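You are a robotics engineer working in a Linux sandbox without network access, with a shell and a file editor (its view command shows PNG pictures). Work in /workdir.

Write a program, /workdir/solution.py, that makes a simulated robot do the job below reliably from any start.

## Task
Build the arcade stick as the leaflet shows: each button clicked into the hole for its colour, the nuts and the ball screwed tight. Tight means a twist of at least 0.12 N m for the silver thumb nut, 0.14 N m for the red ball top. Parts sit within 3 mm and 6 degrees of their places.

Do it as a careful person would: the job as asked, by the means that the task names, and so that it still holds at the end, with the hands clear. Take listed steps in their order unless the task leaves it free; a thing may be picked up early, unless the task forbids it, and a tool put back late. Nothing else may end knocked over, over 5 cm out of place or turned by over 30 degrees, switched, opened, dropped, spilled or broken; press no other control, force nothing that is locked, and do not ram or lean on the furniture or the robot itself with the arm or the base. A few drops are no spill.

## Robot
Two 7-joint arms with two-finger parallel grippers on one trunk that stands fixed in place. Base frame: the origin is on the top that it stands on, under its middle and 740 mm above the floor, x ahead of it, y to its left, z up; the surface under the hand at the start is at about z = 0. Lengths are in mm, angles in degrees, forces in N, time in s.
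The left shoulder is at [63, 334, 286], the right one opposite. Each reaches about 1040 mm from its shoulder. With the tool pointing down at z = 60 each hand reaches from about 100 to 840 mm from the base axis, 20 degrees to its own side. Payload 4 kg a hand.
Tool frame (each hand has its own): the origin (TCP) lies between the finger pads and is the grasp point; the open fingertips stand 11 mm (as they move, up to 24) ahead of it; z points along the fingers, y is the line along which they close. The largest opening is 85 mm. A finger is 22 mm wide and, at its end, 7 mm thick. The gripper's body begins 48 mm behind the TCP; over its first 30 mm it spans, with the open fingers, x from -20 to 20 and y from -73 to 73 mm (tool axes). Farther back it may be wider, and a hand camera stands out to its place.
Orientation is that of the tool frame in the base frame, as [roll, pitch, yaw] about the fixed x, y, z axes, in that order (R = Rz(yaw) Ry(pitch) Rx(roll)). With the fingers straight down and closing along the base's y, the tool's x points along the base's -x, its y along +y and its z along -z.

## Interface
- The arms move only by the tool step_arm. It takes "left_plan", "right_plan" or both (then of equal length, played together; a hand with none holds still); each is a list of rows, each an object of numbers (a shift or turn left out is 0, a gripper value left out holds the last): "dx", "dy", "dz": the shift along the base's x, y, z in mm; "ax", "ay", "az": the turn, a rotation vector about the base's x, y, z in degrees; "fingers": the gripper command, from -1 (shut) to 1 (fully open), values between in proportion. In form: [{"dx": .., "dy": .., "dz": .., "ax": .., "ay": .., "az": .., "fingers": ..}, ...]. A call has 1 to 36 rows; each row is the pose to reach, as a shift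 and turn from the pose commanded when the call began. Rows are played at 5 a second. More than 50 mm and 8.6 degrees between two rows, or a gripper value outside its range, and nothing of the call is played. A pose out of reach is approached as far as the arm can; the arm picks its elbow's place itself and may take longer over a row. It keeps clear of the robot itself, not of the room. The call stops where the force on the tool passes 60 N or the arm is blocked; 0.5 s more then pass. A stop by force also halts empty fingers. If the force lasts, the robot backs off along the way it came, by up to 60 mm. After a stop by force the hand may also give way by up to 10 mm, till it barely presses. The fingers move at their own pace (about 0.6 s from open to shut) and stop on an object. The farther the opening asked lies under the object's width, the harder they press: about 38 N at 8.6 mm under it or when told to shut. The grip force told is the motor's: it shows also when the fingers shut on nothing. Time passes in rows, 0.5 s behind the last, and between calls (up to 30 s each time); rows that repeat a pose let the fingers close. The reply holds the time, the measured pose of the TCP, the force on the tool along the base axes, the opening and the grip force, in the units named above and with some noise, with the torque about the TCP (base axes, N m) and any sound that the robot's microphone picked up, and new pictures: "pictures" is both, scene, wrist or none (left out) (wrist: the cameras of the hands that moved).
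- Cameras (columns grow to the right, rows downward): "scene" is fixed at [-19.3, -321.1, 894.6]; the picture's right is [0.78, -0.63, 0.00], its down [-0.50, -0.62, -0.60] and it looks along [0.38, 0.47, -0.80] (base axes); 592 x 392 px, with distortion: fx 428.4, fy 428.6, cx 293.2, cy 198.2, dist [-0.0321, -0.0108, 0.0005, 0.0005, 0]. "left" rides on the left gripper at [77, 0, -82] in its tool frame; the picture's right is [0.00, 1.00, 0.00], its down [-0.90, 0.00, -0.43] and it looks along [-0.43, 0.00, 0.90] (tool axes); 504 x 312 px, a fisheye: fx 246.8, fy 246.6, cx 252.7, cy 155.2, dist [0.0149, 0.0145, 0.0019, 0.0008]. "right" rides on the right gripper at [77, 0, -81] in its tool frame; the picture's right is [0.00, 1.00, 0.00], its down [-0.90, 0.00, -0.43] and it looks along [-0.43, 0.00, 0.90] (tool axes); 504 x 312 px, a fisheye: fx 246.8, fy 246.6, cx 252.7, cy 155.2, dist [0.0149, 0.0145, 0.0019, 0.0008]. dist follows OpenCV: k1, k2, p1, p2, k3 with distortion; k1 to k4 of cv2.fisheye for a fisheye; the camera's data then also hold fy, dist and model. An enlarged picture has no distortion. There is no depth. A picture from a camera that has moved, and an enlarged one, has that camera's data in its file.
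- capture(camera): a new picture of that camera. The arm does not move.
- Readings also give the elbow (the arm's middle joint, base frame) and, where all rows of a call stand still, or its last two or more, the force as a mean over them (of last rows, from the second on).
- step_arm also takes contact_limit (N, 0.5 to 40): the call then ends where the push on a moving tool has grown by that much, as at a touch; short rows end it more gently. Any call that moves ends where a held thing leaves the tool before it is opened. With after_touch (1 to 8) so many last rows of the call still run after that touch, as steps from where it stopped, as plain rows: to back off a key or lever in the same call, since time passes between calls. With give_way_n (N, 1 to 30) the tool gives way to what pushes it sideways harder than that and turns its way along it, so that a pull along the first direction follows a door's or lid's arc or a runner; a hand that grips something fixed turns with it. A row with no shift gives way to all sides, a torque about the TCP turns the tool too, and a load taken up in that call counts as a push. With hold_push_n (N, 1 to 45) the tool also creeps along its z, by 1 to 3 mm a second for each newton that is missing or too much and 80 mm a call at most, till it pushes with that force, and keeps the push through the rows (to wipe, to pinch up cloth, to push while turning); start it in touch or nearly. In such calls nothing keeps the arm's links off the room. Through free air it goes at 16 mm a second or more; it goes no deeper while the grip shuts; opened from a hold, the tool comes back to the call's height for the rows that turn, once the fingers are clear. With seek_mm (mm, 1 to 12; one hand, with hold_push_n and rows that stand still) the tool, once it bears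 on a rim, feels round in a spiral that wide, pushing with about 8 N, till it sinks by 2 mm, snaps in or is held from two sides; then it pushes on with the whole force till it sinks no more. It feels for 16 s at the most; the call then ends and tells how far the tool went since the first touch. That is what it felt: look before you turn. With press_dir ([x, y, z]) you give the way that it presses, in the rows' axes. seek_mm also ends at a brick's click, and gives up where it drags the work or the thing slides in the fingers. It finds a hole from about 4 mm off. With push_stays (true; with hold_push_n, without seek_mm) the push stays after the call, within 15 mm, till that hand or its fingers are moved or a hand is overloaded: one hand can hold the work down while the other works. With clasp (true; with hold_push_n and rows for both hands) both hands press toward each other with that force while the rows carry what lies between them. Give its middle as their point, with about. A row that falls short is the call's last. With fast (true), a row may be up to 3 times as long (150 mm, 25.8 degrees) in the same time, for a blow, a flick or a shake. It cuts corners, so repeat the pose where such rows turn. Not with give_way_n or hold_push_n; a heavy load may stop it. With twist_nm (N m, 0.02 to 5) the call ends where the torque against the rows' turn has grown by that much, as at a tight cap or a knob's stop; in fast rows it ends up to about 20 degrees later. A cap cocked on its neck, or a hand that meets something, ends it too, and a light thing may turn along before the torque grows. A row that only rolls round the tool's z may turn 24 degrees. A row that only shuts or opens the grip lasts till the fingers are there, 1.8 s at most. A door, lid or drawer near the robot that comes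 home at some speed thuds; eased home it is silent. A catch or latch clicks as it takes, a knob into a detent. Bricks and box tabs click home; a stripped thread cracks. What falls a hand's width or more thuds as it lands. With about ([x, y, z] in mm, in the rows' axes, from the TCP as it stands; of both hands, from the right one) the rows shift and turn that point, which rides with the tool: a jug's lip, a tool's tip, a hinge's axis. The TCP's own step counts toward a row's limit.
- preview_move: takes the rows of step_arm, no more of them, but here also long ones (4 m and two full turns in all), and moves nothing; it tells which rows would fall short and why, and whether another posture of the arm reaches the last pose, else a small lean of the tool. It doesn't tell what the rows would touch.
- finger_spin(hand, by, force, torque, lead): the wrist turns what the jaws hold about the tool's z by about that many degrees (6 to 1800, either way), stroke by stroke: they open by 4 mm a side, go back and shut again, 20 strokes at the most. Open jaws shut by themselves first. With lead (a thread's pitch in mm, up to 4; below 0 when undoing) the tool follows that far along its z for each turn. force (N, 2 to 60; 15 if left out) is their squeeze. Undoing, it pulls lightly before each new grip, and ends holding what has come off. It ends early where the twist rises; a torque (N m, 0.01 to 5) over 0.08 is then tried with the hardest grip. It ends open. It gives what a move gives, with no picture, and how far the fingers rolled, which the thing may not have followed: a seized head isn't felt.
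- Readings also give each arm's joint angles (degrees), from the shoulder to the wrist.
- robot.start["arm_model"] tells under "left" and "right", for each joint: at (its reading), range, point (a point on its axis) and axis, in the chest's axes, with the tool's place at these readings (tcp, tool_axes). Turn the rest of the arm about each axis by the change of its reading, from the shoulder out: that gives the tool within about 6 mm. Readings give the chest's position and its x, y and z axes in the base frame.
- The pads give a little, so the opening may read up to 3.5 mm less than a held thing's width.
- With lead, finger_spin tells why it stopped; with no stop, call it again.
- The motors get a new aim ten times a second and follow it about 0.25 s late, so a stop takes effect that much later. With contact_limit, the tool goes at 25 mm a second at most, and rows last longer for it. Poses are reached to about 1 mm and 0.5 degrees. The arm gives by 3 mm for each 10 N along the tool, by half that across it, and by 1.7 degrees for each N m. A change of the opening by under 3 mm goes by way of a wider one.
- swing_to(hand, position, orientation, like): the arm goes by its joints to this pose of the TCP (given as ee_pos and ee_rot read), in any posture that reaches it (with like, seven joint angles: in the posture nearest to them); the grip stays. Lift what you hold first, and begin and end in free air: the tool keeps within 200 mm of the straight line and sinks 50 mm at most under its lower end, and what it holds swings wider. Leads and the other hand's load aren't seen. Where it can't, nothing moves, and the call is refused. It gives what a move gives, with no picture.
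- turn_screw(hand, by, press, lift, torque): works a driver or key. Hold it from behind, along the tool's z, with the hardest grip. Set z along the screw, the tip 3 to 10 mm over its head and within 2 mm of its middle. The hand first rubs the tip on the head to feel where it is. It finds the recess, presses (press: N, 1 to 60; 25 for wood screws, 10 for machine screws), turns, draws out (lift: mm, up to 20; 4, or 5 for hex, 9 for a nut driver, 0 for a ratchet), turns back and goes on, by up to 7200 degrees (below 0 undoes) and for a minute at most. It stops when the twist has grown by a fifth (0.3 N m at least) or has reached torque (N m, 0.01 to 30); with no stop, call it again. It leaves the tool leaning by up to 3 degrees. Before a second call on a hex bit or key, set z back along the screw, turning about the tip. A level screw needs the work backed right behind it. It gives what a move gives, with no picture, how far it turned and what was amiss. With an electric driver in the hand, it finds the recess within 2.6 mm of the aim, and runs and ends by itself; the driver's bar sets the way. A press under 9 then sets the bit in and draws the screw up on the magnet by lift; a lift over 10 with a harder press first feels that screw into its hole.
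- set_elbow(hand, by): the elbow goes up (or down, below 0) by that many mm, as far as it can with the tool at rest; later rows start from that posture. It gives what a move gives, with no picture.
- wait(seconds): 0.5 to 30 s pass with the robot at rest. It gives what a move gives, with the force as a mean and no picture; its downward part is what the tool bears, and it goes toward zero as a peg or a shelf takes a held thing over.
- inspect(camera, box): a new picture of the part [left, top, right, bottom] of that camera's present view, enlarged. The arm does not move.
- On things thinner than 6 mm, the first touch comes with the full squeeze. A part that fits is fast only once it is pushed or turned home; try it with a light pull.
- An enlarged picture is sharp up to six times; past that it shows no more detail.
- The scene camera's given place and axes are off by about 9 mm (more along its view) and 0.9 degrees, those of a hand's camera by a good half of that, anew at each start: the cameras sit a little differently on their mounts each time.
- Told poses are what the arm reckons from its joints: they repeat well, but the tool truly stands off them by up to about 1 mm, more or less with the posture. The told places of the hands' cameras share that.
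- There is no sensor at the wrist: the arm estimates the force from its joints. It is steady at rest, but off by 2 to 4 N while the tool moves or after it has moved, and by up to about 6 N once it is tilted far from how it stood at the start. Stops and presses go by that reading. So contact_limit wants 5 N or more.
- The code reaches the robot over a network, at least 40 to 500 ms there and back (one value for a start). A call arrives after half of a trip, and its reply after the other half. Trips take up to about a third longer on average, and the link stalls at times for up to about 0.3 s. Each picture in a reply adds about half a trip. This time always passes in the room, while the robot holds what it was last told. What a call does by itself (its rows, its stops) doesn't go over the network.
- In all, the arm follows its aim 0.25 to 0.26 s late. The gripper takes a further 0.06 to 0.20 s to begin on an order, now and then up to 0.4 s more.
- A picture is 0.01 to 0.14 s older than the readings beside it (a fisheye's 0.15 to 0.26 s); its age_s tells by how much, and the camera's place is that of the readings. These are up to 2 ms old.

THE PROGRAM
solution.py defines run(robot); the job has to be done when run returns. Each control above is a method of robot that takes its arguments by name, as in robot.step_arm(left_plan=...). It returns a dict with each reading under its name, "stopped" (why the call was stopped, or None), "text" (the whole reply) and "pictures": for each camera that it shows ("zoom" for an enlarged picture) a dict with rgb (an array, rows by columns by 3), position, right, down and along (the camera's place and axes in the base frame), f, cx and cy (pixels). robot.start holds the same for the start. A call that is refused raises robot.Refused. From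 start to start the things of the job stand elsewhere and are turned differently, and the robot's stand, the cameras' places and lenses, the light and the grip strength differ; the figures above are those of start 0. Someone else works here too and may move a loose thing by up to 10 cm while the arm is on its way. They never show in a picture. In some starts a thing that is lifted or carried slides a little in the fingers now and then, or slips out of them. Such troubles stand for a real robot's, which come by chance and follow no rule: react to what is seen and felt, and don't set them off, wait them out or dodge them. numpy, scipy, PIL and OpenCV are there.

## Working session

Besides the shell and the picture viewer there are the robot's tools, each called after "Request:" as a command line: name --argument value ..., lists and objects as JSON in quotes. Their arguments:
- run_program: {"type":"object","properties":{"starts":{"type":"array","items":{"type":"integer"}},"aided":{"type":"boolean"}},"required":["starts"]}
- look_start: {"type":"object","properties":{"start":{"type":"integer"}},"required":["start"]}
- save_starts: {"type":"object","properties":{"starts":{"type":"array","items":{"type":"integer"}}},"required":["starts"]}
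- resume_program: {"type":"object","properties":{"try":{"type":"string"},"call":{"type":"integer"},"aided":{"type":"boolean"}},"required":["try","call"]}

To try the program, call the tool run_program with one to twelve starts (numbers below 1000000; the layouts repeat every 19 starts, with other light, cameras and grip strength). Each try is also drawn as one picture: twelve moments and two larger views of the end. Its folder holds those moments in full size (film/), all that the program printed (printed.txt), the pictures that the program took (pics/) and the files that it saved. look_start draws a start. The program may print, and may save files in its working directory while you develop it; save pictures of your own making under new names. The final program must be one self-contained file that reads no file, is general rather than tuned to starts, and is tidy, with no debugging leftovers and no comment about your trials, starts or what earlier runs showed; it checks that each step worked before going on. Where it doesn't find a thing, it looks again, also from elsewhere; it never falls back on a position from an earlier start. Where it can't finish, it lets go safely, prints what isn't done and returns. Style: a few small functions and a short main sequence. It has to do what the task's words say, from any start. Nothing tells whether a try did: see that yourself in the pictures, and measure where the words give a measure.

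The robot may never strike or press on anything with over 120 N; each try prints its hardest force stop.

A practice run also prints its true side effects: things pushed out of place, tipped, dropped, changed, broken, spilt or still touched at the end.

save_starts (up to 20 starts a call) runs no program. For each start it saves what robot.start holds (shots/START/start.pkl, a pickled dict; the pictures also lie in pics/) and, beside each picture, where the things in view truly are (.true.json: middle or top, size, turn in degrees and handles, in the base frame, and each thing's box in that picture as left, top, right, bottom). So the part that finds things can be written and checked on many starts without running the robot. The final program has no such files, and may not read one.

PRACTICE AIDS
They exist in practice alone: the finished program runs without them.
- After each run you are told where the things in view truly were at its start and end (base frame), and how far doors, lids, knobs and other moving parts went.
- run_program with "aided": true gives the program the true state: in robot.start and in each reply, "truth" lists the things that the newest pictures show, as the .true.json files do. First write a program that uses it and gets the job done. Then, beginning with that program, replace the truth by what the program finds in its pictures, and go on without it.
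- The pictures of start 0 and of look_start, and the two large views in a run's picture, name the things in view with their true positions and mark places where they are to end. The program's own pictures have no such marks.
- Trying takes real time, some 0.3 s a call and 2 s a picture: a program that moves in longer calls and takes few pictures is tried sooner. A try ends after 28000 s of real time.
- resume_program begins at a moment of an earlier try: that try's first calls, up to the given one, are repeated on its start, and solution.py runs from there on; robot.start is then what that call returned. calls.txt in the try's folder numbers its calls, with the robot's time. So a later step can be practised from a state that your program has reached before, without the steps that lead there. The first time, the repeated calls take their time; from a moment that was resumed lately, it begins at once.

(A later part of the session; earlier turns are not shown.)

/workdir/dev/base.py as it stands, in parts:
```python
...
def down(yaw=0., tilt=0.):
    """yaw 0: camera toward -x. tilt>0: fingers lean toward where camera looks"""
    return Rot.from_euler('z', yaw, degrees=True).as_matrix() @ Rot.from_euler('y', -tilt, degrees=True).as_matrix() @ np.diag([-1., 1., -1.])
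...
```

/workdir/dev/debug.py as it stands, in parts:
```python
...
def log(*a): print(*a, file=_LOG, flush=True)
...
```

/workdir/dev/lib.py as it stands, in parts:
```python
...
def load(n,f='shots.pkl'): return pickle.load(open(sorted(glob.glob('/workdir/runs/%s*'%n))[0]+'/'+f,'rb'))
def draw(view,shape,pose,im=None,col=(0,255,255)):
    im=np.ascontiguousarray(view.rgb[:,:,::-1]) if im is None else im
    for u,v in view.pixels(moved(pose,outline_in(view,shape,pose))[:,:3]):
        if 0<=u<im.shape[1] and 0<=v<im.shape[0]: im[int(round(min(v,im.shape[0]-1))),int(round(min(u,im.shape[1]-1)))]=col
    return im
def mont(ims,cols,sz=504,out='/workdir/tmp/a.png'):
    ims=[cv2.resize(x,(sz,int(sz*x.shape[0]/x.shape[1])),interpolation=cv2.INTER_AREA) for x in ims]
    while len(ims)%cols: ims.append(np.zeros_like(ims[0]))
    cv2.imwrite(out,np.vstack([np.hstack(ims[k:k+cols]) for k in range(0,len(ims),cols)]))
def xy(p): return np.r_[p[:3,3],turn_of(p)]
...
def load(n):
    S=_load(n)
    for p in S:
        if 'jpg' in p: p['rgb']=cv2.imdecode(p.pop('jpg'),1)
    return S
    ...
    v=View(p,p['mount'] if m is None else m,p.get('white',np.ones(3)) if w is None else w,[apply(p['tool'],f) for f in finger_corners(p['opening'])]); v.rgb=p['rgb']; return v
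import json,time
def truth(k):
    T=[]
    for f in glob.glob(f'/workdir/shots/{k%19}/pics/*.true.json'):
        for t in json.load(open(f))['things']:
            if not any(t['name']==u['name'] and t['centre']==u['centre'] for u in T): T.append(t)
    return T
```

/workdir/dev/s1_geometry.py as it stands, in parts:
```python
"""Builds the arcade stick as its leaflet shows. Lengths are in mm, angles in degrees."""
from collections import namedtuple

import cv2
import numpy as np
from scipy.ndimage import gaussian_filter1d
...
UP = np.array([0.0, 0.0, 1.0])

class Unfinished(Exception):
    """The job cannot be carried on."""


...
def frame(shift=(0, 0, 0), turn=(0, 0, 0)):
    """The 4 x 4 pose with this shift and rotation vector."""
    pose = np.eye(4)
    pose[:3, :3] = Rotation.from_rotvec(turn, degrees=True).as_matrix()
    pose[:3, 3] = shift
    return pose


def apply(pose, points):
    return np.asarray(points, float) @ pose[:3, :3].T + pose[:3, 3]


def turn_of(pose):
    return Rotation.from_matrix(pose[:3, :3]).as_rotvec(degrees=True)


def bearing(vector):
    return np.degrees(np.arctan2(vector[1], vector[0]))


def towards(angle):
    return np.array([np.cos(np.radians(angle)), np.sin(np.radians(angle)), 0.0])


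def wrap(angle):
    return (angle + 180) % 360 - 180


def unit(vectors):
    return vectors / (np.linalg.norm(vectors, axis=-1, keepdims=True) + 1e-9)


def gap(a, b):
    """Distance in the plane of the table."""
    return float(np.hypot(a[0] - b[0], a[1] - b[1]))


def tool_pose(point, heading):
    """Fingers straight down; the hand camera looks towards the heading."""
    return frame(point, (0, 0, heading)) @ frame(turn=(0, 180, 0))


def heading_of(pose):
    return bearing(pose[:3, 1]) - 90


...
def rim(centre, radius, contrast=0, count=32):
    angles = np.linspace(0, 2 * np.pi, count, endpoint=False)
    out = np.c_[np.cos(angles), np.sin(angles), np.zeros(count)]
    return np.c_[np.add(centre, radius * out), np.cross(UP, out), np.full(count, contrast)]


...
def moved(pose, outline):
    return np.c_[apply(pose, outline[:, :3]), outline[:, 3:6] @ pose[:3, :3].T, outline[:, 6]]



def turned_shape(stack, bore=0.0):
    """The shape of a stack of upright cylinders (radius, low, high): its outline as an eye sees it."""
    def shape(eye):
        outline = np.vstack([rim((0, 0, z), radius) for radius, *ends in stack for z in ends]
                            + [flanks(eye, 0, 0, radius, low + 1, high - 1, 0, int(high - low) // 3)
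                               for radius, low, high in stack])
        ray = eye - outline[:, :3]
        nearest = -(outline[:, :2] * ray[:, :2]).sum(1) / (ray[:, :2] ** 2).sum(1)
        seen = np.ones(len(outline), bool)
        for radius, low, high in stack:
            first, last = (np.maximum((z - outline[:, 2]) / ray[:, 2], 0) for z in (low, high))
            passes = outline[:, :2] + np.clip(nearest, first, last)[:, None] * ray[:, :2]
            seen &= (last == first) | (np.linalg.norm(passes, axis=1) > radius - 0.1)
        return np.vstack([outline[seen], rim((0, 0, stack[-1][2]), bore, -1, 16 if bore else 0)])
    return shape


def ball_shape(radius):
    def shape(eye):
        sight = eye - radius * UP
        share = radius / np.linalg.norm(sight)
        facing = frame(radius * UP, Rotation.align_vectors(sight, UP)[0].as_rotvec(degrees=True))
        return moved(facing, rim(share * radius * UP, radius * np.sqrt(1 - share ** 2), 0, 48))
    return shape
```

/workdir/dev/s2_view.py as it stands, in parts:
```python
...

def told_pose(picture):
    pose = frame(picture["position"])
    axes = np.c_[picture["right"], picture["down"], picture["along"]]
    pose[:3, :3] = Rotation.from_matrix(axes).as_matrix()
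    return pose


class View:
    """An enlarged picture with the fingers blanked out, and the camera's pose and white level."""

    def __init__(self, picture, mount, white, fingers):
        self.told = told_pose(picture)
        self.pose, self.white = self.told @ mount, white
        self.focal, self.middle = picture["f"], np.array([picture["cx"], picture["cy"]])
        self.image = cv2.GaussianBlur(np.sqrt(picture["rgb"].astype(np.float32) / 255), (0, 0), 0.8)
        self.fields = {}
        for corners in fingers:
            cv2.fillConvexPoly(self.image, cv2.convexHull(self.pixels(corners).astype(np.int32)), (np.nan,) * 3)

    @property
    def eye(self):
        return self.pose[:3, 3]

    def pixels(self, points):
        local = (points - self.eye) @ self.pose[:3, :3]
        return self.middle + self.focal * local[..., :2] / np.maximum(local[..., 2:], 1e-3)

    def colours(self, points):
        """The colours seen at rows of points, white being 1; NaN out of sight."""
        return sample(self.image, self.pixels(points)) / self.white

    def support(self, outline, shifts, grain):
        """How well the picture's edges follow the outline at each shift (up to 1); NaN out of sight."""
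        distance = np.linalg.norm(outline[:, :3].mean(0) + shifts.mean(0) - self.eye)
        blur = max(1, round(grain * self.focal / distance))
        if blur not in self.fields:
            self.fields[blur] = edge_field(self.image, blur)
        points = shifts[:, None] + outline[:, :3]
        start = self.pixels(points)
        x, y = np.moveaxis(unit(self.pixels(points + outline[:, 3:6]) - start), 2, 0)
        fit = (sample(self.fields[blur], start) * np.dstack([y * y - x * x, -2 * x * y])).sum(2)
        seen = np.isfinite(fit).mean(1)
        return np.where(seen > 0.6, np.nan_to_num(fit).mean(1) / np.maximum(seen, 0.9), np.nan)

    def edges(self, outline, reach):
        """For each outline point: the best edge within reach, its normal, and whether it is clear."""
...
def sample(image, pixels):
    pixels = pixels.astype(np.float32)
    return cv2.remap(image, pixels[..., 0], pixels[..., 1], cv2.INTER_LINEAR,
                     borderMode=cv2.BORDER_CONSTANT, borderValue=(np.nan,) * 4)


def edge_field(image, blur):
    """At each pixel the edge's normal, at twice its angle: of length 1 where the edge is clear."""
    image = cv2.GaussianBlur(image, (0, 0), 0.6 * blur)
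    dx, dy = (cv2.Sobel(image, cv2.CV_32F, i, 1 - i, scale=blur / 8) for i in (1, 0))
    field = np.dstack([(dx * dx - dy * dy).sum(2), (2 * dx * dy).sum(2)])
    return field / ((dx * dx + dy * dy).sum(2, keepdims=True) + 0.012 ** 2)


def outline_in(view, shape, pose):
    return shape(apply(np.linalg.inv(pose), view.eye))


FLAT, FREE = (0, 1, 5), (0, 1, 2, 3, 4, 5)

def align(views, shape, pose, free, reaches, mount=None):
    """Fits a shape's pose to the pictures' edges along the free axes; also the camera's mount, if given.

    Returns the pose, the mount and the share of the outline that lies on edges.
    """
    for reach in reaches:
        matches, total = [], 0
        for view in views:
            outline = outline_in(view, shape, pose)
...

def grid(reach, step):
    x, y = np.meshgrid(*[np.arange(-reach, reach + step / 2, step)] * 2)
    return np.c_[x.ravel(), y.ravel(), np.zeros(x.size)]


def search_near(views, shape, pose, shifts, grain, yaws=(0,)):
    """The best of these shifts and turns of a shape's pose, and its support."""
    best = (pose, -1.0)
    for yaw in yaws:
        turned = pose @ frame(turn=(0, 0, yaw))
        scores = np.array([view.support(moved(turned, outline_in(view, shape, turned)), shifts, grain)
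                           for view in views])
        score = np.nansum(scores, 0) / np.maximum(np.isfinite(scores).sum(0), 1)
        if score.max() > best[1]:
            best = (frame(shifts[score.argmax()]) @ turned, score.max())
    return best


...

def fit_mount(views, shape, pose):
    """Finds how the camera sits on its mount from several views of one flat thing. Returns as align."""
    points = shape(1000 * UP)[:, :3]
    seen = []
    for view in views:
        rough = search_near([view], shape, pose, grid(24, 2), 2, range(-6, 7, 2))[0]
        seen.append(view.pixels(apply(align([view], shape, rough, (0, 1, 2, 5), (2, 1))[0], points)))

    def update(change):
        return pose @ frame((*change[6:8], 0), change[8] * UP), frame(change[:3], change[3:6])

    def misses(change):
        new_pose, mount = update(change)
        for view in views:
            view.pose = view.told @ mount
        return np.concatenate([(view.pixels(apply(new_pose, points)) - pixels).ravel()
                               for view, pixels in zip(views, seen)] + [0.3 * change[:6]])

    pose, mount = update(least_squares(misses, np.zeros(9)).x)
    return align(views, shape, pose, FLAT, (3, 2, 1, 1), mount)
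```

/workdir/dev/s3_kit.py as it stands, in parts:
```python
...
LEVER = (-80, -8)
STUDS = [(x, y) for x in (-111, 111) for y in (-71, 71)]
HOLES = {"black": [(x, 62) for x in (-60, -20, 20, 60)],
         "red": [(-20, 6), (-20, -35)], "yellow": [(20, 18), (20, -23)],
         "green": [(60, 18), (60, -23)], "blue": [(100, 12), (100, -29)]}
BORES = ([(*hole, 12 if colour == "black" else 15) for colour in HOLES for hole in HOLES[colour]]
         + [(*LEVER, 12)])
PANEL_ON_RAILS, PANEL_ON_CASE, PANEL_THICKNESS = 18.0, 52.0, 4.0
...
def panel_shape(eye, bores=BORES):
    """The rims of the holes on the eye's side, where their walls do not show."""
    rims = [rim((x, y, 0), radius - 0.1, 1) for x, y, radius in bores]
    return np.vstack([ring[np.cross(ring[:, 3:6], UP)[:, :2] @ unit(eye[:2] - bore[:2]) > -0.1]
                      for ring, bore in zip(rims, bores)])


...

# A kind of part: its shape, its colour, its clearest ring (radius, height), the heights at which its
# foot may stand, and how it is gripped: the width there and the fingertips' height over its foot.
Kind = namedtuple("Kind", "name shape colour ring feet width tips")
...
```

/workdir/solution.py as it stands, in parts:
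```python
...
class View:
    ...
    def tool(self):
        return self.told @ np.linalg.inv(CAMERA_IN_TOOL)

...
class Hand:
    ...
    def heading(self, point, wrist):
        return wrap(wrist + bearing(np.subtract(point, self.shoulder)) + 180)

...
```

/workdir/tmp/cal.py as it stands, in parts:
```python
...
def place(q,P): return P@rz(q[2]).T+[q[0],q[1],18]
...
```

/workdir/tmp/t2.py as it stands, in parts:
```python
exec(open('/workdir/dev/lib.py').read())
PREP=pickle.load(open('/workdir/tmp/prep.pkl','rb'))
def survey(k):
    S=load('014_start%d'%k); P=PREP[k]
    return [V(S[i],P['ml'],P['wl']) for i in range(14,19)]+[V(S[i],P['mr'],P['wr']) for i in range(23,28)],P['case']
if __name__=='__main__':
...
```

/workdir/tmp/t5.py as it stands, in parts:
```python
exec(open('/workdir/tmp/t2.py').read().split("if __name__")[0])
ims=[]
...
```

```bash
cd /workdir; python3 - <<'E'
s=open('dev/s1_geometry.py').read()
s=s.replace("from collections import namedtuple\n","from collections import namedtuple\nfrom itertools import permutations\nfrom types import SimpleNamespace\n")
s=s.replace('''class Unfinished(Exception):
    """The job cannot be carried on."""
''','''class Setback(Exception):
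    """A step went wrong, and may be tried again."""


class Unfinished(Exception):
    """The job cannot be carried on."""
''')
s=s.replace('''def tool_pose(point, heading):
    """Fingers straight down; the hand camera looks towards the heading."""
    return frame(point, (0, 0, heading)) @ frame(turn=(0, 180, 0))
''','''def grid(reach, step):
    x, y = np.meshgrid(*[np.arange(-reach, reach + step / 2, step)] * 2)
    return np.c_[x.ravel(), y.ravel(), np.zeros(x.size)]


def tool_pose(point, heading, lean=0):
    """Fingers down, the hand camera looking towards the heading; a lean takes the wrist back."""
    return frame(point, (0, 0, heading)) @ frame(turn=(0, 180 - lean, 0))


def raised(pose, by):
    return frame(by * UP) @ pose
''')
s=s.replace("\n\n\n\ndef turned_shape","\n\n\ndef turned_shape")
s=s.rstrip('\n')+'\n\n'
open('dev/s1_geometry.py','w').write(s)

s=open('dev/s2_view.py').read()
a=s.index('def told_pose'); b=s.index('    def pixels(')
s=s[:a]+'''class View:
    """An enlarged picture with the fingers and their load blanked out.

    The camera holds what is known of it: how it sits on its mount, and the colour it gives to white.
    """

    def __init__(self, picture, camera, blanks):
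        self.camera, self.told = camera, frame(picture["position"])
        self.told[:3, :3] = Rotation.from_matrix(np.c_[picture["right"], picture["down"], picture["along"]]).as_matrix()
        self.focal, self.middle = picture["f"], np.array([picture["cx"], picture["cy"]])
        self.image = cv2.GaussianBlur(np.sqrt(picture["rgb"].astype(np.float32) / 255), (0, 0), 0.8)
        self.fields = {}
        for corners in blanks:
            pixels = np.clip(self.pixels(corners), -5000, 5000).astype(np.int32)
            cv2.fillConvexPoly(self.image, cv2.convexHull(pixels), (np.nan,) * 3)

    @property
    def pose(self):
        return self.told @ self.camera.mount

    @property
    def eye(self):
        return self.pose[:3, 3]

'''+s[b:]
a=s.index('    def colours('); b=s.index('    def support(')
s=s[:a]+'''    def tints(self):
        """At each pixel the logarithms of red over green and of green over blue; nought for white."""
        smooth = cv2.GaussianBlur(self.image, (0, 0), 0.8) / self.camera.white
        return -2 * np.diff(np.log(smooth + 0.02), axis=2).astype(np.float32)

'''+s[b:]
a=s.index('def align('); b=s.index('def search_near(')
s=s[:a]+'''def align(views, shape, pose, free, reaches, camera=None):
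    """Fits a shape's pose to the pictures' edges along the free axes, and the mount of a given camera.

    Returns the pose and the share of the outline in sight that lies on edges.
    """
    for reach in reaches:
        start, mount = pose, camera and camera.mount
        matches, total = [], 0
        for view in views:
            outline = outline_in(view, shape, pose)
            found, normal, clear, seen = view.edges(moved(pose, outline), reach)
            matches.append((view, outline[clear, :3], found[clear], normal[clear]))
            total += seen.sum()

        def update(change):
            step = np.zeros(6)
            step[list(free)] = change[:len(free)]
            if camera:
                camera.mount = mount @ frame(change[-6:-3], change[-3:])
            return start @ frame(step[:3], step[3:])

        def misses(change):
            trial = update(change)
            return np.concatenate([((view.pixels(apply(trial, points)) - found) * normal).sum(1)
                                   for view, points, found, normal in matches] + [0.05 * change])

        change = least_squares(misses, np.zeros(len(free) + 6 * bool(camera)), loss="cauchy", f_scale=max(1, reach)).x
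        pose, error = update(change), np.abs(misses(change)[:-len(change)])
    near = max(1.2, 0.5 * views[0].focal / np.linalg.norm(pose[:3, 3] - views[0].eye))
    return pose, (error < near).sum() / max(total, 30)


'''+s[b:]
a=s.index('def fit_mount(')
s=s[:a]+'''def fit_mount(views, shape, pose):
    """Finds how a camera sits on its mount from its views of one flat thing. Returns as align does."""
    camera, points, seen = views[0].camera, shape(1000 * UP)[:, :3], []
    for view in views:
        rough = search_near([view], shape, pose, grid(26, 2), 2, range(-6, 7, 2))[0]
        seen.append(view.pixels(apply(align([view], shape, rough, (0, 1, 2, 5), (2, 1))[0], points)))

    def update(change):
        camera.mount = frame(change[:3], change[3:6])
        return pose @ frame((*change[6:8], 0), change[8] * UP)

    def misses(change):
        places = apply(update(change), points)
        return np.concatenate([(view.pixels(places) - pixels).ravel()
                               for view, pixels in zip(views, seen)] + [0.3 * change[:6]])

    return align(views, shape, update(least_squares(misses, np.zeros(9)).x), FLAT, (3, 2, 1, 1), camera)

'''
open('dev/s2_view.py','w').write(s)

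s=open('dev/s3_kit.py').read()
a=s.index('# A kind of part')
s=s[:a]+'''Kind = namedtuple("Kind", [
    "name", "shape", "colour", "seats",
    "ring",     # radius and height of its clearest edge
    "par",      # the support that its shape has in a fair picture
    "feet",     # heights at which its foot may stand: on the table or on the holder
    "height",
    "width",    # where it is gripped
    "tips",     # height of the fingertips over its foot
    "entry",    # height of its foot over the panel where it first meets its seat,
    "rest",     # where it comes to rest,
    "home",     # and where it is to end
    "lead"])    # pitch of its thread, if it has one
Part = namedtuple("Part", "kind point")


def button(colour):
    bore, seen_as, par = (12, "grey", 0.68) if colour == "black" else (15, colour, 0.83)
    shape = turned_shape([(bore - 4, 0, 8), (bore - 0.3, 13, 24), (bore + 1.5, 24, 26.7), (bore - 2.5, 28, 33.2)])
    return Kind(f"{colour} button", shape, seen_as, HOLES[colour], ring=(bore + 1.5, 26.7), par=par, feet=(0,),
                height=34, width=2 * bore - 5, tips=28.7, entry=0, rest=-24, home=-24, lead=0)


NUT = Kind("thumb nut", turned_shape([(9.8, 0, 13)], 2.75), "grey", STUDS, ring=(9.8, 13), par=0.86, feet=(0,),
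           height=13, width=19.6, tips=2, entry=11.5, rest=4.5, home=0, lead=0.8)
BUTTONS = [button(colour) for colour in HOLES]
SLEEVE = Kind("sleeve", turned_shape([(7, 0, 42)], 5), "grey", [LEVER], ring=(6, 42), par=0.78, feet=(0, 6),
              height=42, width=14, tips=30, entry=42, rest=-12, home=-12, lead=0)
DISC = Kind("dust disc", turned_shape([(19, 0, 2)], 7.5), "grey", [LEVER], ring=(19, 2), par=0.76, feet=(0, 14),
            height=2, width=38, tips=-2.5, entry=42, rest=2.5, home=0, lead=0)
BALL = Kind("ball top", ball_shape(17.5), "red", [LEVER], ring=(18, 17.5), par=0.9, feet=(0, 6),
            height=35, width=35, tips=7, entry=42, rest=38, home=32, lead=1.0)
KINDS = [NUT, *BUTTONS, SLEEVE, DISC, BALL]


def fitted_shape(kind):
    """The shape of what shows of a part above the panel, in the frame of its seat."""
    def shape(eye):
        outline = moved(frame(kind.home * UP), kind.shape(eye - kind.home * UP))
        return outline[outline[:, 2] > -0.1]
    return shape


def top_shape(fitted):
    """The shape of the panel with these parts in it."""
    buttons = [part for part in fitted if part.kind in BUTTONS]
    bores = [bore for bore in BORES if all(gap(bore, part.point) > 1 for part in buttons)]
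    return lambda eye: np.vstack([panel_shape(eye, bores)] + [
        moved(frame(point), fitted_shape(kind)(eye - point)) for kind, point in buttons])

'''
open('dev/s3_kit.py','w').write(s)
E
cat > dev/s4_table.py <<'E'

# ---------------------------------------------------------------- finding parts

CELL = 1.5
CELLS = np.stack(np.meshgrid(np.arange(-160, 800, CELL), np.arange(-460, 640, CELL), [0.0]), -1)[:, :, 0]
TINTS = {"grey": (0, 0), "wood": (0.3, 0.3), "red": (0.9, 0.05), "yellow": (0.2, 1.1),
         "green": (-0.9, 0.55), "blue": (-0.6, -0.55)}


def colour_of(views, tints, kind, point):
    """The colour of the top of a part at this place. Glare pales it, so a true colour counts treble."""
    radius, height = kind.ring
    spots = np.array([rim(point + height * UP, share * radius)[:, :3] for share in (0.55, 0.8)])
    seen = np.reshape([sample(tint, view.pixels(spots)) for view, tint in zip(views, tints)], (-1, 1, 2))
    nearest = np.linalg.norm(seen[np.isfinite(seen[:, 0, 0])] - list(TINTS.values()), axis=2).argmin(1)
    return list(TINTS)[np.argmax(np.bincount(nearest, minlength=len(TINTS)) * [1, 1, 3, 3, 3, 3])]


def ring_fit(view, radius, height):
    """How well a level ring fits the picture over each cell, give or take a cell."""
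    span = int(radius / CELL) + 2
    x, y = np.meshgrid(*[CELL * np.arange(-span, span + 1)] * 2)
    weight = np.exp(-((np.hypot(x, y) - radius) / CELL) ** 2)
    field = np.nan_to_num(edge_field(sample(view.image, view.pixels(CELLS + height * UP)), 1))
    fit = sum(cv2.filter2D(field[..., i], -1, weight * wave(2 * np.arctan2(y, x)))
              for i, wave in enumerate((np.cos, np.sin)))
    return cv2.dilate(fit / weight.sum(), np.ones((3, 3)))


def rings(views, radius, height):
    """The cells over which at least two views show this ring."""
    fits = np.sort([ring_fit(view, radius, height) for view in views], 0)
    fit = cv2.GaussianBlur(fits[-2:].mean(0), (0, 0), 1)
    return CELLS[(fit == cv2.dilate(fit, np.ones((7, 7)))) & (fit > 0.45)]


def likeness(views, kind, point):
    """How well the better half of the views of a place agree with the kind's shape; about 1 if they do."""
    pose = frame(point)
    scores = np.array([view.support(moved(pose, outline_in(view, kind.shape, pose)), grid(2, 1), 1) for view in views])
    scores = scores[np.isfinite(scores).all(1)]
    if len(scores) < 2:
        return 0.0
    better = scores[np.argsort(-scores.max(1))[:max(2, (len(scores) + 1) // 2)]]
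    return (0.7 * better.max(1).mean() + 0.3 * better.mean(0).max()) / kind.par


def spot_parts(views, kinds):
    """Everything in the views that looks like a part of these kinds, the likeliest first."""
    tints, places, found = [view.tints() for view in views], {}, []
    for kind in kinds:
        for foot in kind.feet:
            ring = kind.ring[0], kind.ring[1] + foot
            if ring not in places:
                places[ring] = rings(views, *ring)
            found += [(likeness(views, kind, point), Part(kind, point)) for point in places[ring] + foot * UP
                      if colour_of(views, tints, kind, point) == kind.colour]
    return [part for score, part in sorted(found, key=lambda pair: -pair[0]) if score > 0.72]


def pinpoint(view, kind, point):
    """The exact place of a part that a close view shows near this point, or None."""
    pose, support = search_near([view], kind.shape, frame(point), grid(8, 1), 0.8)
    point = align([view], kind.shape, pose, (0, 1), (2, 1, 0.7))[0][:3, 3]
    alike = support > 0.8 * kind.par and colour_of([view], [view.tints()], kind, point) == kind.colour
    return point if alike else None


def relief_of(view):
    """For each cell the lowest height at which the view shows bare wood behind it, so free air."""
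    warm, yellow = np.moveaxis(view.tints(), 2, 0)
    wood = (warm > 0.12) & (0.4 * warm < yellow) & (yellow < 1.6 * warm)
    wood = cv2.morphologyEx(wood.astype(np.float32), cv2.MORPH_OPEN, np.ones((7, 7)))
    relief = np.full(CELLS.shape[:2], TALL, np.float32)
    for height in (300, 250, 200, 160, 130, 100, 80, 60, 45, 30, 15, 0):
        relief[sample(wood, view.pixels(CELLS + height * UP)) > 0.9] = height
    return relief

E
cat > dev/s5_hand.py <<'E'

# ---------------------------------------------------------------- arms

SIDE = {"left": 1, "right": -1}
OPEN = 85.0
CRUISE = 170.0          # a height of the TCP at which anything held clears the work
TALL = 1000.0
CAMERA_IN_TOOL = frame((76.8, 0, -82.1), (0, -25.5, 0)) @ frame(turn=(0, 0, 90))


def tip_reach(opening):
    """How far the fingertips stand ahead of the TCP; the fingers swing on parallel links."""
    return np.sqrt(57.0 ** 2 - (opening / 2 - 5.5) ** 2) - 33.0


def finger_corners(opening):
    """The corners of each finger in the tool's frame."""
    profile = [(12, 0, 0), (12, 9, 0), (12, 0, 38), (18, 36, 55)]
    return [[(x, side * (opening / 2 + out), tip_reach(opening) + 1 - up) for half, out, up in profile
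             for x in (-half, half)] for side in (1, -1)]


def hull(opening):
    """Points on the outside of the fingers, the gripper's body, its camera and the wrist."""
    profile = [(0, 0), (7, 0), (15, 10), (24, 25), (32, 40), (38, 55)]
    fingers = [(x, side * min(opening / 2 + out, 73), tip_reach(opening) - up)
               for out, up in profile for x in (-11, 0, 11) for side in (1, -1)]
    body = [(x, y, -80) for x in (-30, 0, 30) for y in (-70, -45, 0, 45, 70)]
    camera = [(x, y, -66) for x in (55, 78, 100) for y in (-25, 0, 25)]
    return np.vstack([fingers, body, camera] + [rim((0, 0, z), 48, count=12)[:, :3] for z in (-130, -250)])


def row(shift=(0, 0, 0), turn=(0, 0, 0)):
    return dict(zip(("dx", "dy", "dz", "ax", "ay", "az"), map(float, (*shift, *turn))))


class Hand:
    """One arm with its gripper and camera. Both hands share one dict of readings."""

    def __init__(self, robot, name, readings):
        self.robot, self.name, self.readings = robot, name, readings
        self.shoulder = np.array([*robot.start["arm_model"][name]["point"][0][:2], 0])
        self.lens = robot.start["pictures"][name]
        self.camera = SimpleNamespace(mount=np.eye(4), white=np.ones(3, np.float32))
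        self.aim = self.pose
        self.load = np.empty((0, 3))      # the corners of what it holds, in the tool's frame
        self.parked = False

    def call(self, control, **arguments):
        reply = getattr(self.robot, control)(**arguments)
        self.readings.update(reply)
        self.aim = self.pose
        return reply

    def read(self, what):
        return self.readings[f"{self.name}_{what}"]

    @property
    def pose(self):
        pose = frame(self.read("ee_pos"))
        pose[:3, :3] = Rotation.from_euler("xyz", self.read("ee_rot"), degrees=True).as_matrix()
        return pose

    @property
    def point(self):
        return self.pose[:3, 3]

    @property
    def opening(self):
        return self.read("gripper_width")

    def ceiling(self, point):
        """The greatest height of the TCP over this place, fingers down."""
        return np.sqrt(max(731 ** 2 - gap(point, self.shoulder) ** 2, 0)) - 24

    def reaches(self, point):
        """Whether the TCP gets to this point from above, without the elbow leaning out backwards."""
        nearest = max(np.sqrt(max(246 ** 2 - (point[2] + 24) ** 2, 0)), 165 + 0.4 * point[2])
        return gap(point, self.shoulder) > nearest and self.ceiling(point) > max(point[2], 135)

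    def wrist(self, pose):
        """The last joint's angle at a pose, anticlockwise from above, with the elbow upright."""
        return wrap(heading_of(pose) - bearing(pose[:3, 3] - self.shoulder) - 180)

    def stance(self, point, wrist, lean=0):
        return tool_pose(point, wrist + bearing(point - self.shoulder) + 180, lean)

    def over(self, pose):
        """The pose for travelling, straight over this one."""
        return raised(pose, min(CRUISE, self.ceiling(pose[:3, 3])) - pose[2, 3])

    def sweep(self, start, goal, points):
        """Where points of the tool pass in a swing."""
        ends = [(bearing(pose[:3, 3] - self.shoulder), self.wrist(pose), gap(pose[:3, 3], self.shoulder), pose[2, 3])
                for pose in (start, goal)]
        azimuth, wrist, radius, height = np.linspace(*ends, 20).T[..., None]
        x, y, z = (points @ (frame(turn=-heading_of(goal) * UP) @ goal)[:3, :3].T).T
        flat = np.exp(1j * np.radians(azimuth)) * (radius - np.exp(1j * np.radians(wrist)) * (x + 1j * y))
        return np.dstack([flat.real, flat.imag, height + z]) + self.shoulder

    def swing(self, goal):
        """Goes to a pose by the joints, which keeps the elbow upright and so away from the walls."""
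        azimuth, wrist = -SIDE[self.name] * np.array([bearing(goal[:3, 3] - self.shoulder), self.wrist(goal)])
        angles = Rotation.from_matrix(goal[:3, :3]).as_euler("xyz", degrees=True)
        try:
            stopped = self.call("swing_to", hand=self.name, position=goal[:3, 3].tolist(), orientation=angles.tolist(),
                                like=[float(azimuth), 10, 0, 90, 0, 70, float(wrist)])["stopped"]
        except self.robot.Refused as refusal:
            raise Setback(f"no way for the {self.name} arm: {refusal}") from None
        if stopped:
            raise Setback(stopped)

    def play(self, rows, **options):
        """Plays rows and keeps track of the commanded pose, which is steadier than the readings."""
        last = [rows[-1].get(key, 0) for key in ("dx", "dy", "dz", "ax", "ay", "az")]
        aim = frame(self.aim[:3, 3] + last[:3], last[3:]) @ frame(turn=turn_of(self.aim))
        reply = self.call("step_arm", **{f"{self.name}_plan": rows}, **options)
        lag = np.linalg.inv(aim) @ self.pose
        if not reply["stopped"] and np.linalg.norm(lag[:3, 3]) < 2 and np.linalg.norm(turn_of(lag)) < 1:
            self.aim = aim @ frame(0.3 * lag[:3, 3], 0.3 * turn_of(lag))
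        return reply

    def way_to(self, goal):
        return goal[:3, 3] - self.aim[:3, 3], turn_of(goal @ np.linalg.inv(self.aim))

    def can_move(self, goal):
        preview = self.robot.preview_move(**{f"{self.name}_plan": [row(*self.way_to(goal))]})
        return "would fall short" not in preview["text"]

    def move(self, goal, step=30.0, opening=None, **options):
        """Goes to a nearby pose along a straight line; returns whether the way was free."""
        shift, turn = self.way_to(goal)
        count = min(int(max(np.linalg.norm(shift) / step, np.linalg.norm(turn) / 4)) + 1, 36)
        rows = [row(share * shift, share * turn) for share in np.arange(1, count + 1) / count]
        if opening is not None:
            rows[0]["fingers"] = 2 * opening / OPEN - 1
        return not self.play(rows, **options)["stopped"]

    def rise(self, opening=None):
        """Goes straight up to the height for travelling, gently at first."""
        if self.point[2] < self.over(self.aim)[2, 3] - 15:
            self.move(raised(self.aim, 15), step=6)
            self.move(self.over(self.aim))
        if opening:
            self.grip(opening)

    def press(self, force, **options):
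        return self.play([row()] * 3, hold_push_n=force, press_dir=[0, 0, -1], **options)

    def grip(self, opening):
        self.play([{"fingers": 2 * opening / OPEN - 1}])

    def release(self, opening):
        self.grip(opening)
        self.load = np.empty((0, 3))

    def look(self, point, radius, at_load=False):
        """An enlarged picture of everything within the radius of a point."""
        x, y, z = apply(np.linalg.inv(self.pose @ CAMERA_IN_TOOL), point)
        middle = self.lens["f"] * np.arctan2(np.hypot(x, y), z) * unit(np.array([x, y]))
        return self.enlarge(middle, self.lens["f"] * np.arctan2(radius, np.linalg.norm([x, y, z])), at_load)

    def enlarge(self, middle, half, at_load=False):
        size = np.array(self.lens["rgb"].shape[1::-1])
        halves = np.minimum(max(half, 30), size / 2)
        middle = np.clip(np.add(middle, (self.lens["cx"], self.lens["cy"])), halves, size - halves)
        box = [int(round(edge)) for edge in (*(middle - halves), *(middle + halves))]
        blanks = finger_corners(self.opening) + ([self.load] if len(self.load) and not at_load else [])
        picture = self.robot.inspect(camera=self.name, box=box)["pictures"]["zoom"]
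        return View(picture, self.camera, [apply(self.pose, corners) for corners in blanks])

E
cat > dev/s6_bench.py <<'E'

# ---------------------------------------------------------------- the work place

def plate_corners(margin=0):
    return [(x * (125 + margin), y * (85 + margin), 0) for x, y in ((1, 1), (-1, 1), (-1, -1), (1, -1))]


def cells_of(points):
    return np.round((np.asarray(points)[..., :2] - CELLS[0, 0, :2]) / CELL).astype(np.int32)


def paint(heights, corners, height):
    cv2.fillConvexPoly(heights, cells_of(corners), float(height))


def circle(centre, radius):
    return rim(centre, radius)[:, :3]


class Bench:
    """Both hands, and all that is known of the things on the table."""

    def __init__(self, robot):
        readings = dict(robot.start)
        self.hands = [Hand(robot, name, readings) for name in SIDE]
        self.relief = np.full(CELLS.shape[:2], TALL, np.float32)
        self.case = self.panel = None       # the pose of the panel's top: when seated, and now
        self.loose, self.fitted = [], []    # parts on the table; parts in the panel, in its frame
        self.done = []

    def seats(self, kind):
        """The seats that still wait for a part of this kind."""
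        return [np.array([*seat, 0.0]) for seat in kind.seats
                if not any(part.kind is kind and gap(part.point, seat) < 1 for part in self.fitted)]

    def take_in(self, views):
        """Learns from views where there is free air."""
        for view in views:
            self.relief = np.minimum(self.relief, relief_of(view))
        paint(self.relief, apply(self.case, plate_corners(15)), 0)
        paint(self.relief, apply(self.panel, plate_corners(15)), PANEL_ON_RAILS - PANEL_THICKNESS)

    def take_stock(self, views):
        """Adds what the views show of the parts that are still missed."""
        def missed(kind):
            return len(self.seats(kind)) > sum(part.kind is kind for part in self.loose)

        for part in spot_parts(views, list(filter(missed, KINDS))):
            on_case = (np.abs(apply(np.linalg.inv(self.case), part.point)[:2]) < (130, 90)).all()
            if missed(part.kind) and not on_case and all(gap(part.point, other.point) > 22 for other in self.loose):
                self.loose.append(part)
                paint(self.relief, circle(part.point, part.kind.ring[0] + 14), 0)

    def forget(self, part):
        self.loose = [other for other in self.loose if other is not part]

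    def solids(self):
        """The outline and the height of each known thing."""
        top = self.case[2, 3]
        solids = [(apply(pose, plate_corners()), pose[2, 3]) for pose in (self.case, self.panel)]
        solids += [(circle(apply(self.case, (*LEVER, 0)), 7), top + 42), (circle((0, 0, 0), 35), TALL)]
        solids += [(circle(apply(self.case, (*stud, 0)), 3), top + 12) for stud in STUDS]
        solids += [(circle(hand.shoulder, 70), TALL) for hand in self.hands]
        solids += [(circle(point, kind.ring[0]), point[2] + kind.height) for kind, point in self.loose]
        return solids + [(circle(apply(self.case, point), kind.width / 2), top + kind.home + kind.height)
                         for kind, point in self.fitted]

    def clash(self):
        """A measure of how far points reach into things. Known things weigh more than the rough relief."""
        known = np.zeros_like(self.relief)
        for corners, height in sorted(self.solids(), key=lambda solid: solid[1]):
            paint(known, corners, height)
        other = cv2.morphologyEx(self.relief, cv2.MORPH_CLOSE, np.ones((7, 7)))
        margin = cv2.getStructuringElement(cv2.MORPH_ELLIPSE, (5, 5))
        maps = [cv2.GaussianBlur(cv2.dilate(heights, margin), (0, 0), blur) for heights, blur in ((known, 1.5), (other, 4))]

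        def measure(points):
            columns, rows = np.clip(cells_of(points), 0, np.array(known.shape[::-1]) - 1).reshape(-1, 2).T
            depths = [np.clip(heights[rows, columns] - points[..., 2].ravel(), 0, 15).sum() for heights in maps]
            return 4 * depths[0] + depths[1]
        return measure

    def travel(self, hand, goal):
        """Swings to a pose in free air, by way of a point between if the direct way is not clear."""
        self.call_up(hand)
        clash, points, start = self.clash(), np.vstack([hull(hand.opening), hand.load]), hand.pose

        def cost(way):
            return sum(clash(hand.sweep(a, b, points)) + 0.3 * np.linalg.norm(a[:3, 3] - b[:3, 3]) + 50
                       + abs(hand.wrist(a) - hand.wrist(b)) for a, b in zip([start] + way, way))

        ways = [[goal]]
        if clash(hand.sweep(start, goal, points)) > 50:
            between = [point for height in (CRUISE, 260) for point in grid(300, 60) + (300, 100 * SIDE[hand.name], height)]
            ways += [[hand.stance(point, wrist), goal] for point in filter(hand.reaches, between)
                     for wrist in (hand.wrist(start), hand.wrist(goal))]
        for pose in min(ways, key=cost):
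            hand.swing(pose)

    def call_up(self, hand):
        """Gives the table over to this hand."""
        for other in self.hands:
            if other is not hand and not other.parked:
                self.park(other)
        if hand.parked:
            hand.swing(self.ready(hand))
            hand.parked = False

    def ready(self, hand):
        return hand.stance(np.array([360.0, 200 * SIDE[hand.name], 380]), np.clip(hand.wrist(hand.pose), -165, 165))

    def park(self, hand):
        """Takes an arm up, out of the way of the other."""
        hand.swing(self.ready(hand))
        azimuth = -8 * SIDE[hand.name]
        raising = frame(hand.shoulder + 420 * towards(azimuth) + 720 * UP, azimuth * UP) @ frame(turn=(0, -45, 0))
        hand.swing(raising @ tool_pose((0, 0, 0), hand.wrist(hand.pose) + 180))
        hand.parked = True

    def view_from(self, hand, target, height, wrist, radius):
        """A view of a place from the best free pose at this height and turn of the wrist."""
        clash, points = self.clash(), np.vstack([hull(hand.opening), hand.load])
        poses = [hand.stance(point, wrist) for point in grid(200, 25) + (*target[:2], height) if hand.reaches(point)]
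        if not poses:
            raise Setback(f"the {hand.name} hand cannot get a view")
        self.travel(hand, min(poses, key=lambda pose: clash(apply(pose, points)) + gap(pose[:3, 3], target)))
        return hand.look(target, radius)

    def views_of(self, hand, target, stations, radius):
        """Views from each station (height, wrist), beginning at the end that the wrist is nearer to."""
        nearer_end = -1 if hand.wrist(hand.pose) > (stations[0][1] + stations[-1][1]) / 2 else 1
        return [self.view_from(hand, target, height, wrist, radius) for height, wrist in stations[::nearer_end]]

    def hand_for(self, *points):
        """A hand that reaches all these points, the one at work if it does; or None."""
        able = [hand for hand in self.hands if all(map(hand.reaches, points))]
        return min(able, key=lambda hand: hand.parked, default=None)

E
sed -i 's/^TALL = 1000.0$//' dev/s5_hand.py; sed -i 's/^CELL = 1.5$/CELL, TALL = 1.5, 1000.0/' dev/s4_table.py; python3 - <<'E'
s=open('/workdir/dev/s5_hand.py').read().replace("work\n\nCAMERA","work\nCAMERA"); open('/workdir/dev/s5_hand.py','w').write(s)
s=open('/workdir/dev/lib.py').read()
a=s.index('def V(p'); b=s.index('import json')
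s=s[:a]+'''def cam(m=None,w=None): return SimpleNamespace(mount=np.eye(4) if m is None else m,white=np.ones(3,np.float32) if w is None else w)
def V(p,c=None):
    v=View(p,c or cam(p['mount'],p.get('white')),p['blanks'] if 'blanks' in p else [apply(p['tool'],f) for f in finger_corners(p['opening'])]); v.rgb=p['rgb']; v.tool=p['tool']; return v
'''+s[b:]
open('/workdir/dev/lib.py','w').write(s)
s=open('/workdir/tmp/t2.py').read().replace("V(S[i],P['ml'],P['wl'])","V(S[i],cam(P['ml'],P['wl']))").replace("V(S[i],P['mr'],P['wr'])","V(S[i],cam(P['mr'],P['wr']))")
open('/workdir/tmp/t2.py','w').write(s)
E
cat > tmp/t4.py <<'E'
exec(open('/workdir/tmp/t2.py').read().split("if __name__")[0])
for k in map(int,sys.argv[1:]):
    views,case=survey(k); T=truth(k); t0=time.time()
    b=Bench.__new__(Bench); b.loose=[]; b.fitted=[]; b.case=case; b.relief=np.zeros(CELLS.shape[:2],np.float32)
    b.take_stock(views); out=[]
    for kind in KINDS:
        for p in b.loose:
            if p.kind is kind:
                t=[t for t in T if gap(t['centre'],p.point)<6]
                ok=t and kind.name.split()[0] in t[0]['name'] and (kind.name.split()[-1] in t[0]['name']) and abs(t[0]['foot_top_z'][0]-p.point[2])<1
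                d=[q for q in b.loose if q.kind is DISC]
                out.append('.' if ok else '%s(%d,%d,%d)%s'%(kind.name[:3],*p.point,'d%.0f'%gap(d[0].point,p.point) if kind is BALL else t[0]['name'] if t else ''))
    ws=[]
    for vs in (views[:5],views[5:]):
        px=np.vstack([v.image.reshape(-1,3)[::7] for v in vs]); px=px[px.max(1)<0.98]; br=px.min(1); w=np.median(px[br>np.percentile(br,90)],0)
        ws.append(-2*np.diff(np.log(w/vs[0].camera.white)))
    print(k,len(b.loose),'%.0fs'%(time.time()-t0),''.join(out),*ws)
E
(python3 tmp/t4.py 19 20 22 23 24 > tmp/o1 &  python3 tmp/t4.py 25 26 27 28 30 > tmp/o2; wait; cat tmp/o1 tmp/o2)
```

```text
19 19 11s ....bla(416,194,0)bla(465,125,0)bla(110,206,0)bla(221,-20,0)..........bal(464,-121,0)d51 [-0.  0.] [0.02 0.01]
20 19 11s ....bla(441,-8,0)bla(447,77,0)bla(146,89,0)bla(450,215,0)..........bal(420,-85,0)d92 [-0.   -0.01] [0.02 0.  ]
22 19 10s ....bla(152,108,0)bla(507,152,0)bla(456,93,0)bla(179,188,0)..........bal(509,-104,6)d51 [-0.01 -0.01] [0.   0.01]
23 19 11s ....bla(470,117,0)bla(438,54,0)bla(459,203,0)bla(135,168,0)..........bal(444,-74,0)d78 [-0.   -0.02] [0.06 0.04]
24 19 10s ....bla(467,335,0)bla(449,143,0)bla(450,224,0)bla(438,276,0)..........bal(513,0,0)d51 [-0.02 -0.03] [0.09 0.04]
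25 19 11s ....bla(440,138,0)bla(398,-26,0)bla(126,93,0)bla(465,233,0)..........bal(420,-160,0)d76 [-0.01 -0.01] [ 0. -0.]
26 19 10s ....bla(408,-7,0)bla(341,167,0)bla(408,71,0)bla(278,198,0)..........bal(399,-140,0)d76 [ 0. -0.] [0. 0.]
27 19 10s ....bla(480,99,0)bla(441,14,0)bla(177,248,0)bla(441,254,0)..........bal(405,-112,0)d122 [-0.01 -0.01] [0.   0.01]
28 19 10s ....bla(309,-74,0)bla(387,120,0)bla(399,69,0)bla(390,195,0)..........bal(462,-149,0)d51 [-0.01 -0.01] [ 0.01 -0.  ]
30 19 10s ....bla(507,68,0)bla(171,99,0)bla(450,95,0)bla(447,161,0)..........bal(513,-98,0)d53 [ 0.   -0.01] [0.01 0.01]
```

```bash
cd /workdir; cat > tmp/t6.py <<'E'
exec(open('/workdir/tmp/t2.py').read().split("if __name__")[0])
for k,p in ((19,(464,-121)),(22,(509,-104)),(24,(513,0)),(28,(462,-149)),(30,(513,-98)),(20,(420,-85)),(23,(444,-74)),(25,(420,-160)),(26,(399,-140)),(27,(405,-112))):
    views,case=survey(k); T={t['name']:t for t in truth(k)}; out=[]
    for kind,pt in ((BALL,(*p,2)),(SLEEVE,(*T['lever sleeve']['centre'][:2],2)),(DISC,(*T['dust disc']['centre'][:2],13))):
        pose=frame(pt); vs=[v for v in views if np.isfinite(v.support(moved(pose,outline_in(v,kind.shape,pose)),grid(0,1),1))[0]]
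        q,s=align(vs,kind.shape,pose,(0,1,2),(3,2,1.5)); out.append('%s n%d z%.1f q%.2f'%(kind.name[:4],len(vs),q[2,3],s))
    print(k,out,T['lever sleeve']['foot_top_z'])
for run,items in (('012',((1,NUT),(2,NUT),(3,NUT),(4,NUT),(13,BUTTONS[1]),(14,BUTTONS[1]),(15,BUTTONS[1]))),('013',((1,SLEEVE),(2,SLEEVE),(3,SLEEVE),(7,DISC),(8,DISC),(9,DISC),(13,BALL),(14,BALL),(15,BALL)))):
    S=load(run); ims=[]
    for i,kind in items:
        v=V(S[i]); tool=S[i]['tool']; nom=tool@frame((0,0,tip_reach(kind.width)+{'dust disc':-1,'ball top':9.5}.get(kind.name,kind.tips)),(0,180,0))
        sh=np.array([(x,0,z) for x in np.arange(-8,8.1,.5) for z in np.arange(-8,8.1,.5)])@nom[:3,:3].T
        p,s=search_near([v],kind.shape,nom,sh,0.5); a=xy(np.linalg.inv(nom)@p)[:3]
        p,q=align([v],kind.shape,p,(0,1,2),(1,0.6,0.4)); b=xy(np.linalg.inv(nom)@p)[:3]
        p2,q2=align([v],kind.shape,p,(0,1,2,4),(1,0.6,0.4)) if kind is not BALL else (p,q)
        p3,q3=align([v],kind.shape,nom,(0,1),(3,2,1,0.6,0.4))
        print(run,i,kind.name,a,'%.2f'%s,b,'%.2f'%q,xy(np.linalg.inv(nom)@p2)[[0,2,4]],'%.2f'%q2,xy(np.linalg.inv(nom)@p3)[:2],'%.2f'%q3)
        im=draw(v,kind.shape,p); im[np.isnan(v.image[...,0])]//=2; ims.append(im[::-1,::-1])
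    mont(ims[1::3]+ims[2::3],3,420,'/workdir/tmp/%s.png'%run)
cv2.imwrite('/workdir/tmp/a.png',np.vstack([cv2.imread('/workdir/tmp/012.png')[:420],cv2.imread('/workdir/tmp/013.png')[:420]]))
E
python3 tmp/t6.py
```

```text
19 ['ball n4 z2.4 q0.84', 'slee n6 z-1.1 q0.37', 'dust n6 z12.3 q0.74'] [0.0, 42.0]
22 ['ball n5 z2.4 q0.83', 'slee n4 z1.1 q0.41', 'dust n6 z11.2 q0.71'] [0.0, 42.0]
24 ['ball n6 z2.6 q0.76', 'slee n4 z0.2 q0.41', 'dust n6 z12.1 q0.69'] [0.0, 42.0]
28 ['ball n4 z1.4 q0.89', 'slee n4 z-0.9 q0.46', 'dust n6 z11.5 q0.69'] [0.0, 42.0]
30 ['ball n5 z2.6 q0.88', 'slee n4 z3.0 q0.38', 'dust n6 z12.0 q0.71'] [0.0, 42.0]
20 ['ball n6 z-2.5 q0.70', 'slee n5 z-0.9 q0.40', 'dust n6 z12.5 q0.61'] [0.0, 42.0]
23 ['ball n6 z-3.2 q0.83', 'slee n8 z3.1 q0.39', 'dust n6 z11.7 q0.70'] [0.0, 42.0]
25 ['ball n4 z-2.3 q0.87', 'slee n4 z5.5 q0.44', 'dust n6 z13.9 q0.72'] [6.0, 48.0]
26 ['ball n4 z-3.9 q0.89', 'slee n5 z1.7 q0.42', 'dust n6 z12.1 q0.76'] [0.0, 42.0]
27 ['ball n4 z-1.2 q0.88', 'slee n5 z5.3 q0.41', 'dust n6 z13.0 q0.69'] [6.0, 48.0]
012 1 thumb nut [ 1.5  0.  -3.5] 0.51 [ 3.41  0.49 -4.99] 0.54 [ 3.81 -5.25 -2.2 ] 0.58 [-1.02  0.32] 0.59
012 2 thumb nut [ 0.  0. -1.] 0.44 [ 4.14  0.1  -5.59] 0.48 [ 5.19 -6.46 -4.44] 0.49 [-0.96  0.32] 0.41
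012 3 thumb nut [ 2.5  0.  -4. ] 0.36 [ 3.77  0.4  -5.18] 0.53 [ 3.05 -3.62 -3.29] 0.56 [-0.84  0.28] 0.48
012 4 thumb nut [ 1.5  0.  -2. ] 0.36 [ 0.77  0.18 -1.26] 0.50 [ 3.41 -3.41 -5.2 ] 0.59 [-0.53  0.47] 0.49
012 13 red button [ 2.5  0.  -4. ] 0.55 [ 1.79  0.09 -3.01] 0.76 [ 2.47 -3.15 -1.29] 0.79 [ 0.11 -0.02] 0.68
012 14 red button [ 2.5  0.  -4. ] 0.55 [ 2.19  0.15 -3.5 ] 0.70 [ 3.06 -4.05 -1.16] 0.72 [ 0.27 -0.22] 0.72
012 15 red button [ 2.5  0.  -4.5] 0.60 [ 1.17  0.02 -2.58] 0.66 [ 1.72 -1.73 -1.53] 0.67 [-0.06 -0.02] 0.64
013 1 sleeve [ 3.5  0.  -5. ] 0.44 [-0.22 -0.25 -0.39] 0.81 [-0.33 -0.13 -0.15] 0.81 [-0.49 -0.25] 0.82
013 2 sleeve [ 2.5  0.  -4.5] 0.59 [ 0.    0.01 -1.05] 0.77 [-0.01 -1.01 -0.02] 0.77 [-0.69  0.04] 0.79
013 3 sleeve [ 5.5  0.  -7.5] 0.39 [-0.11 -0.48 -0.65] 0.75 [ 0.42 -1.82  0.88] 0.79 [-0.52 -0.49] 0.75
013 7 dust disc [ 2.   0.  -1.5] 0.75 [ 0.55 -0.02  0.4 ] 0.85 [ 0.77  0.1  -0.39] 0.87 [ 0.78 -0.  ] 0.85
013 8 dust disc [0.5 0.  0.5] 0.73 [0.49 0.03 0.63] 0.80 [ 0.67  0.4  -0.29] 0.82 [0.89 0.07] 0.84
013 9 dust disc [-0.5 -0.   1. ] 0.75 [ 0.55 -0.17  0.37] 0.85 [ 0.86 -0.06 -0.33] 0.83 [ 0.8  -0.11] 0.87
013 13 ball top [ 1.5  0.  -2.5] 0.69 [ 0.76  0.22 -1.71] 0.94 [ 0.76 -1.71  0.  ] 0.94 [-0.22  0.25] 0.79
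013 14 ball top [ 1.5 -0.  -2. ] 0.68 [ 1.04 -0.09 -2.05] 0.91 [ 1.04 -2.05  0.  ] 0.91 [-0.14 -0.34] 0.73
013 15 ball top [ 2.5  0.  -4. ] 0.67 [ 0.97 -0.16 -1.85] 0.94 [ 0.97 -1.85 -0.  ] 0.94 [-0.14  0.02] 0.61
```

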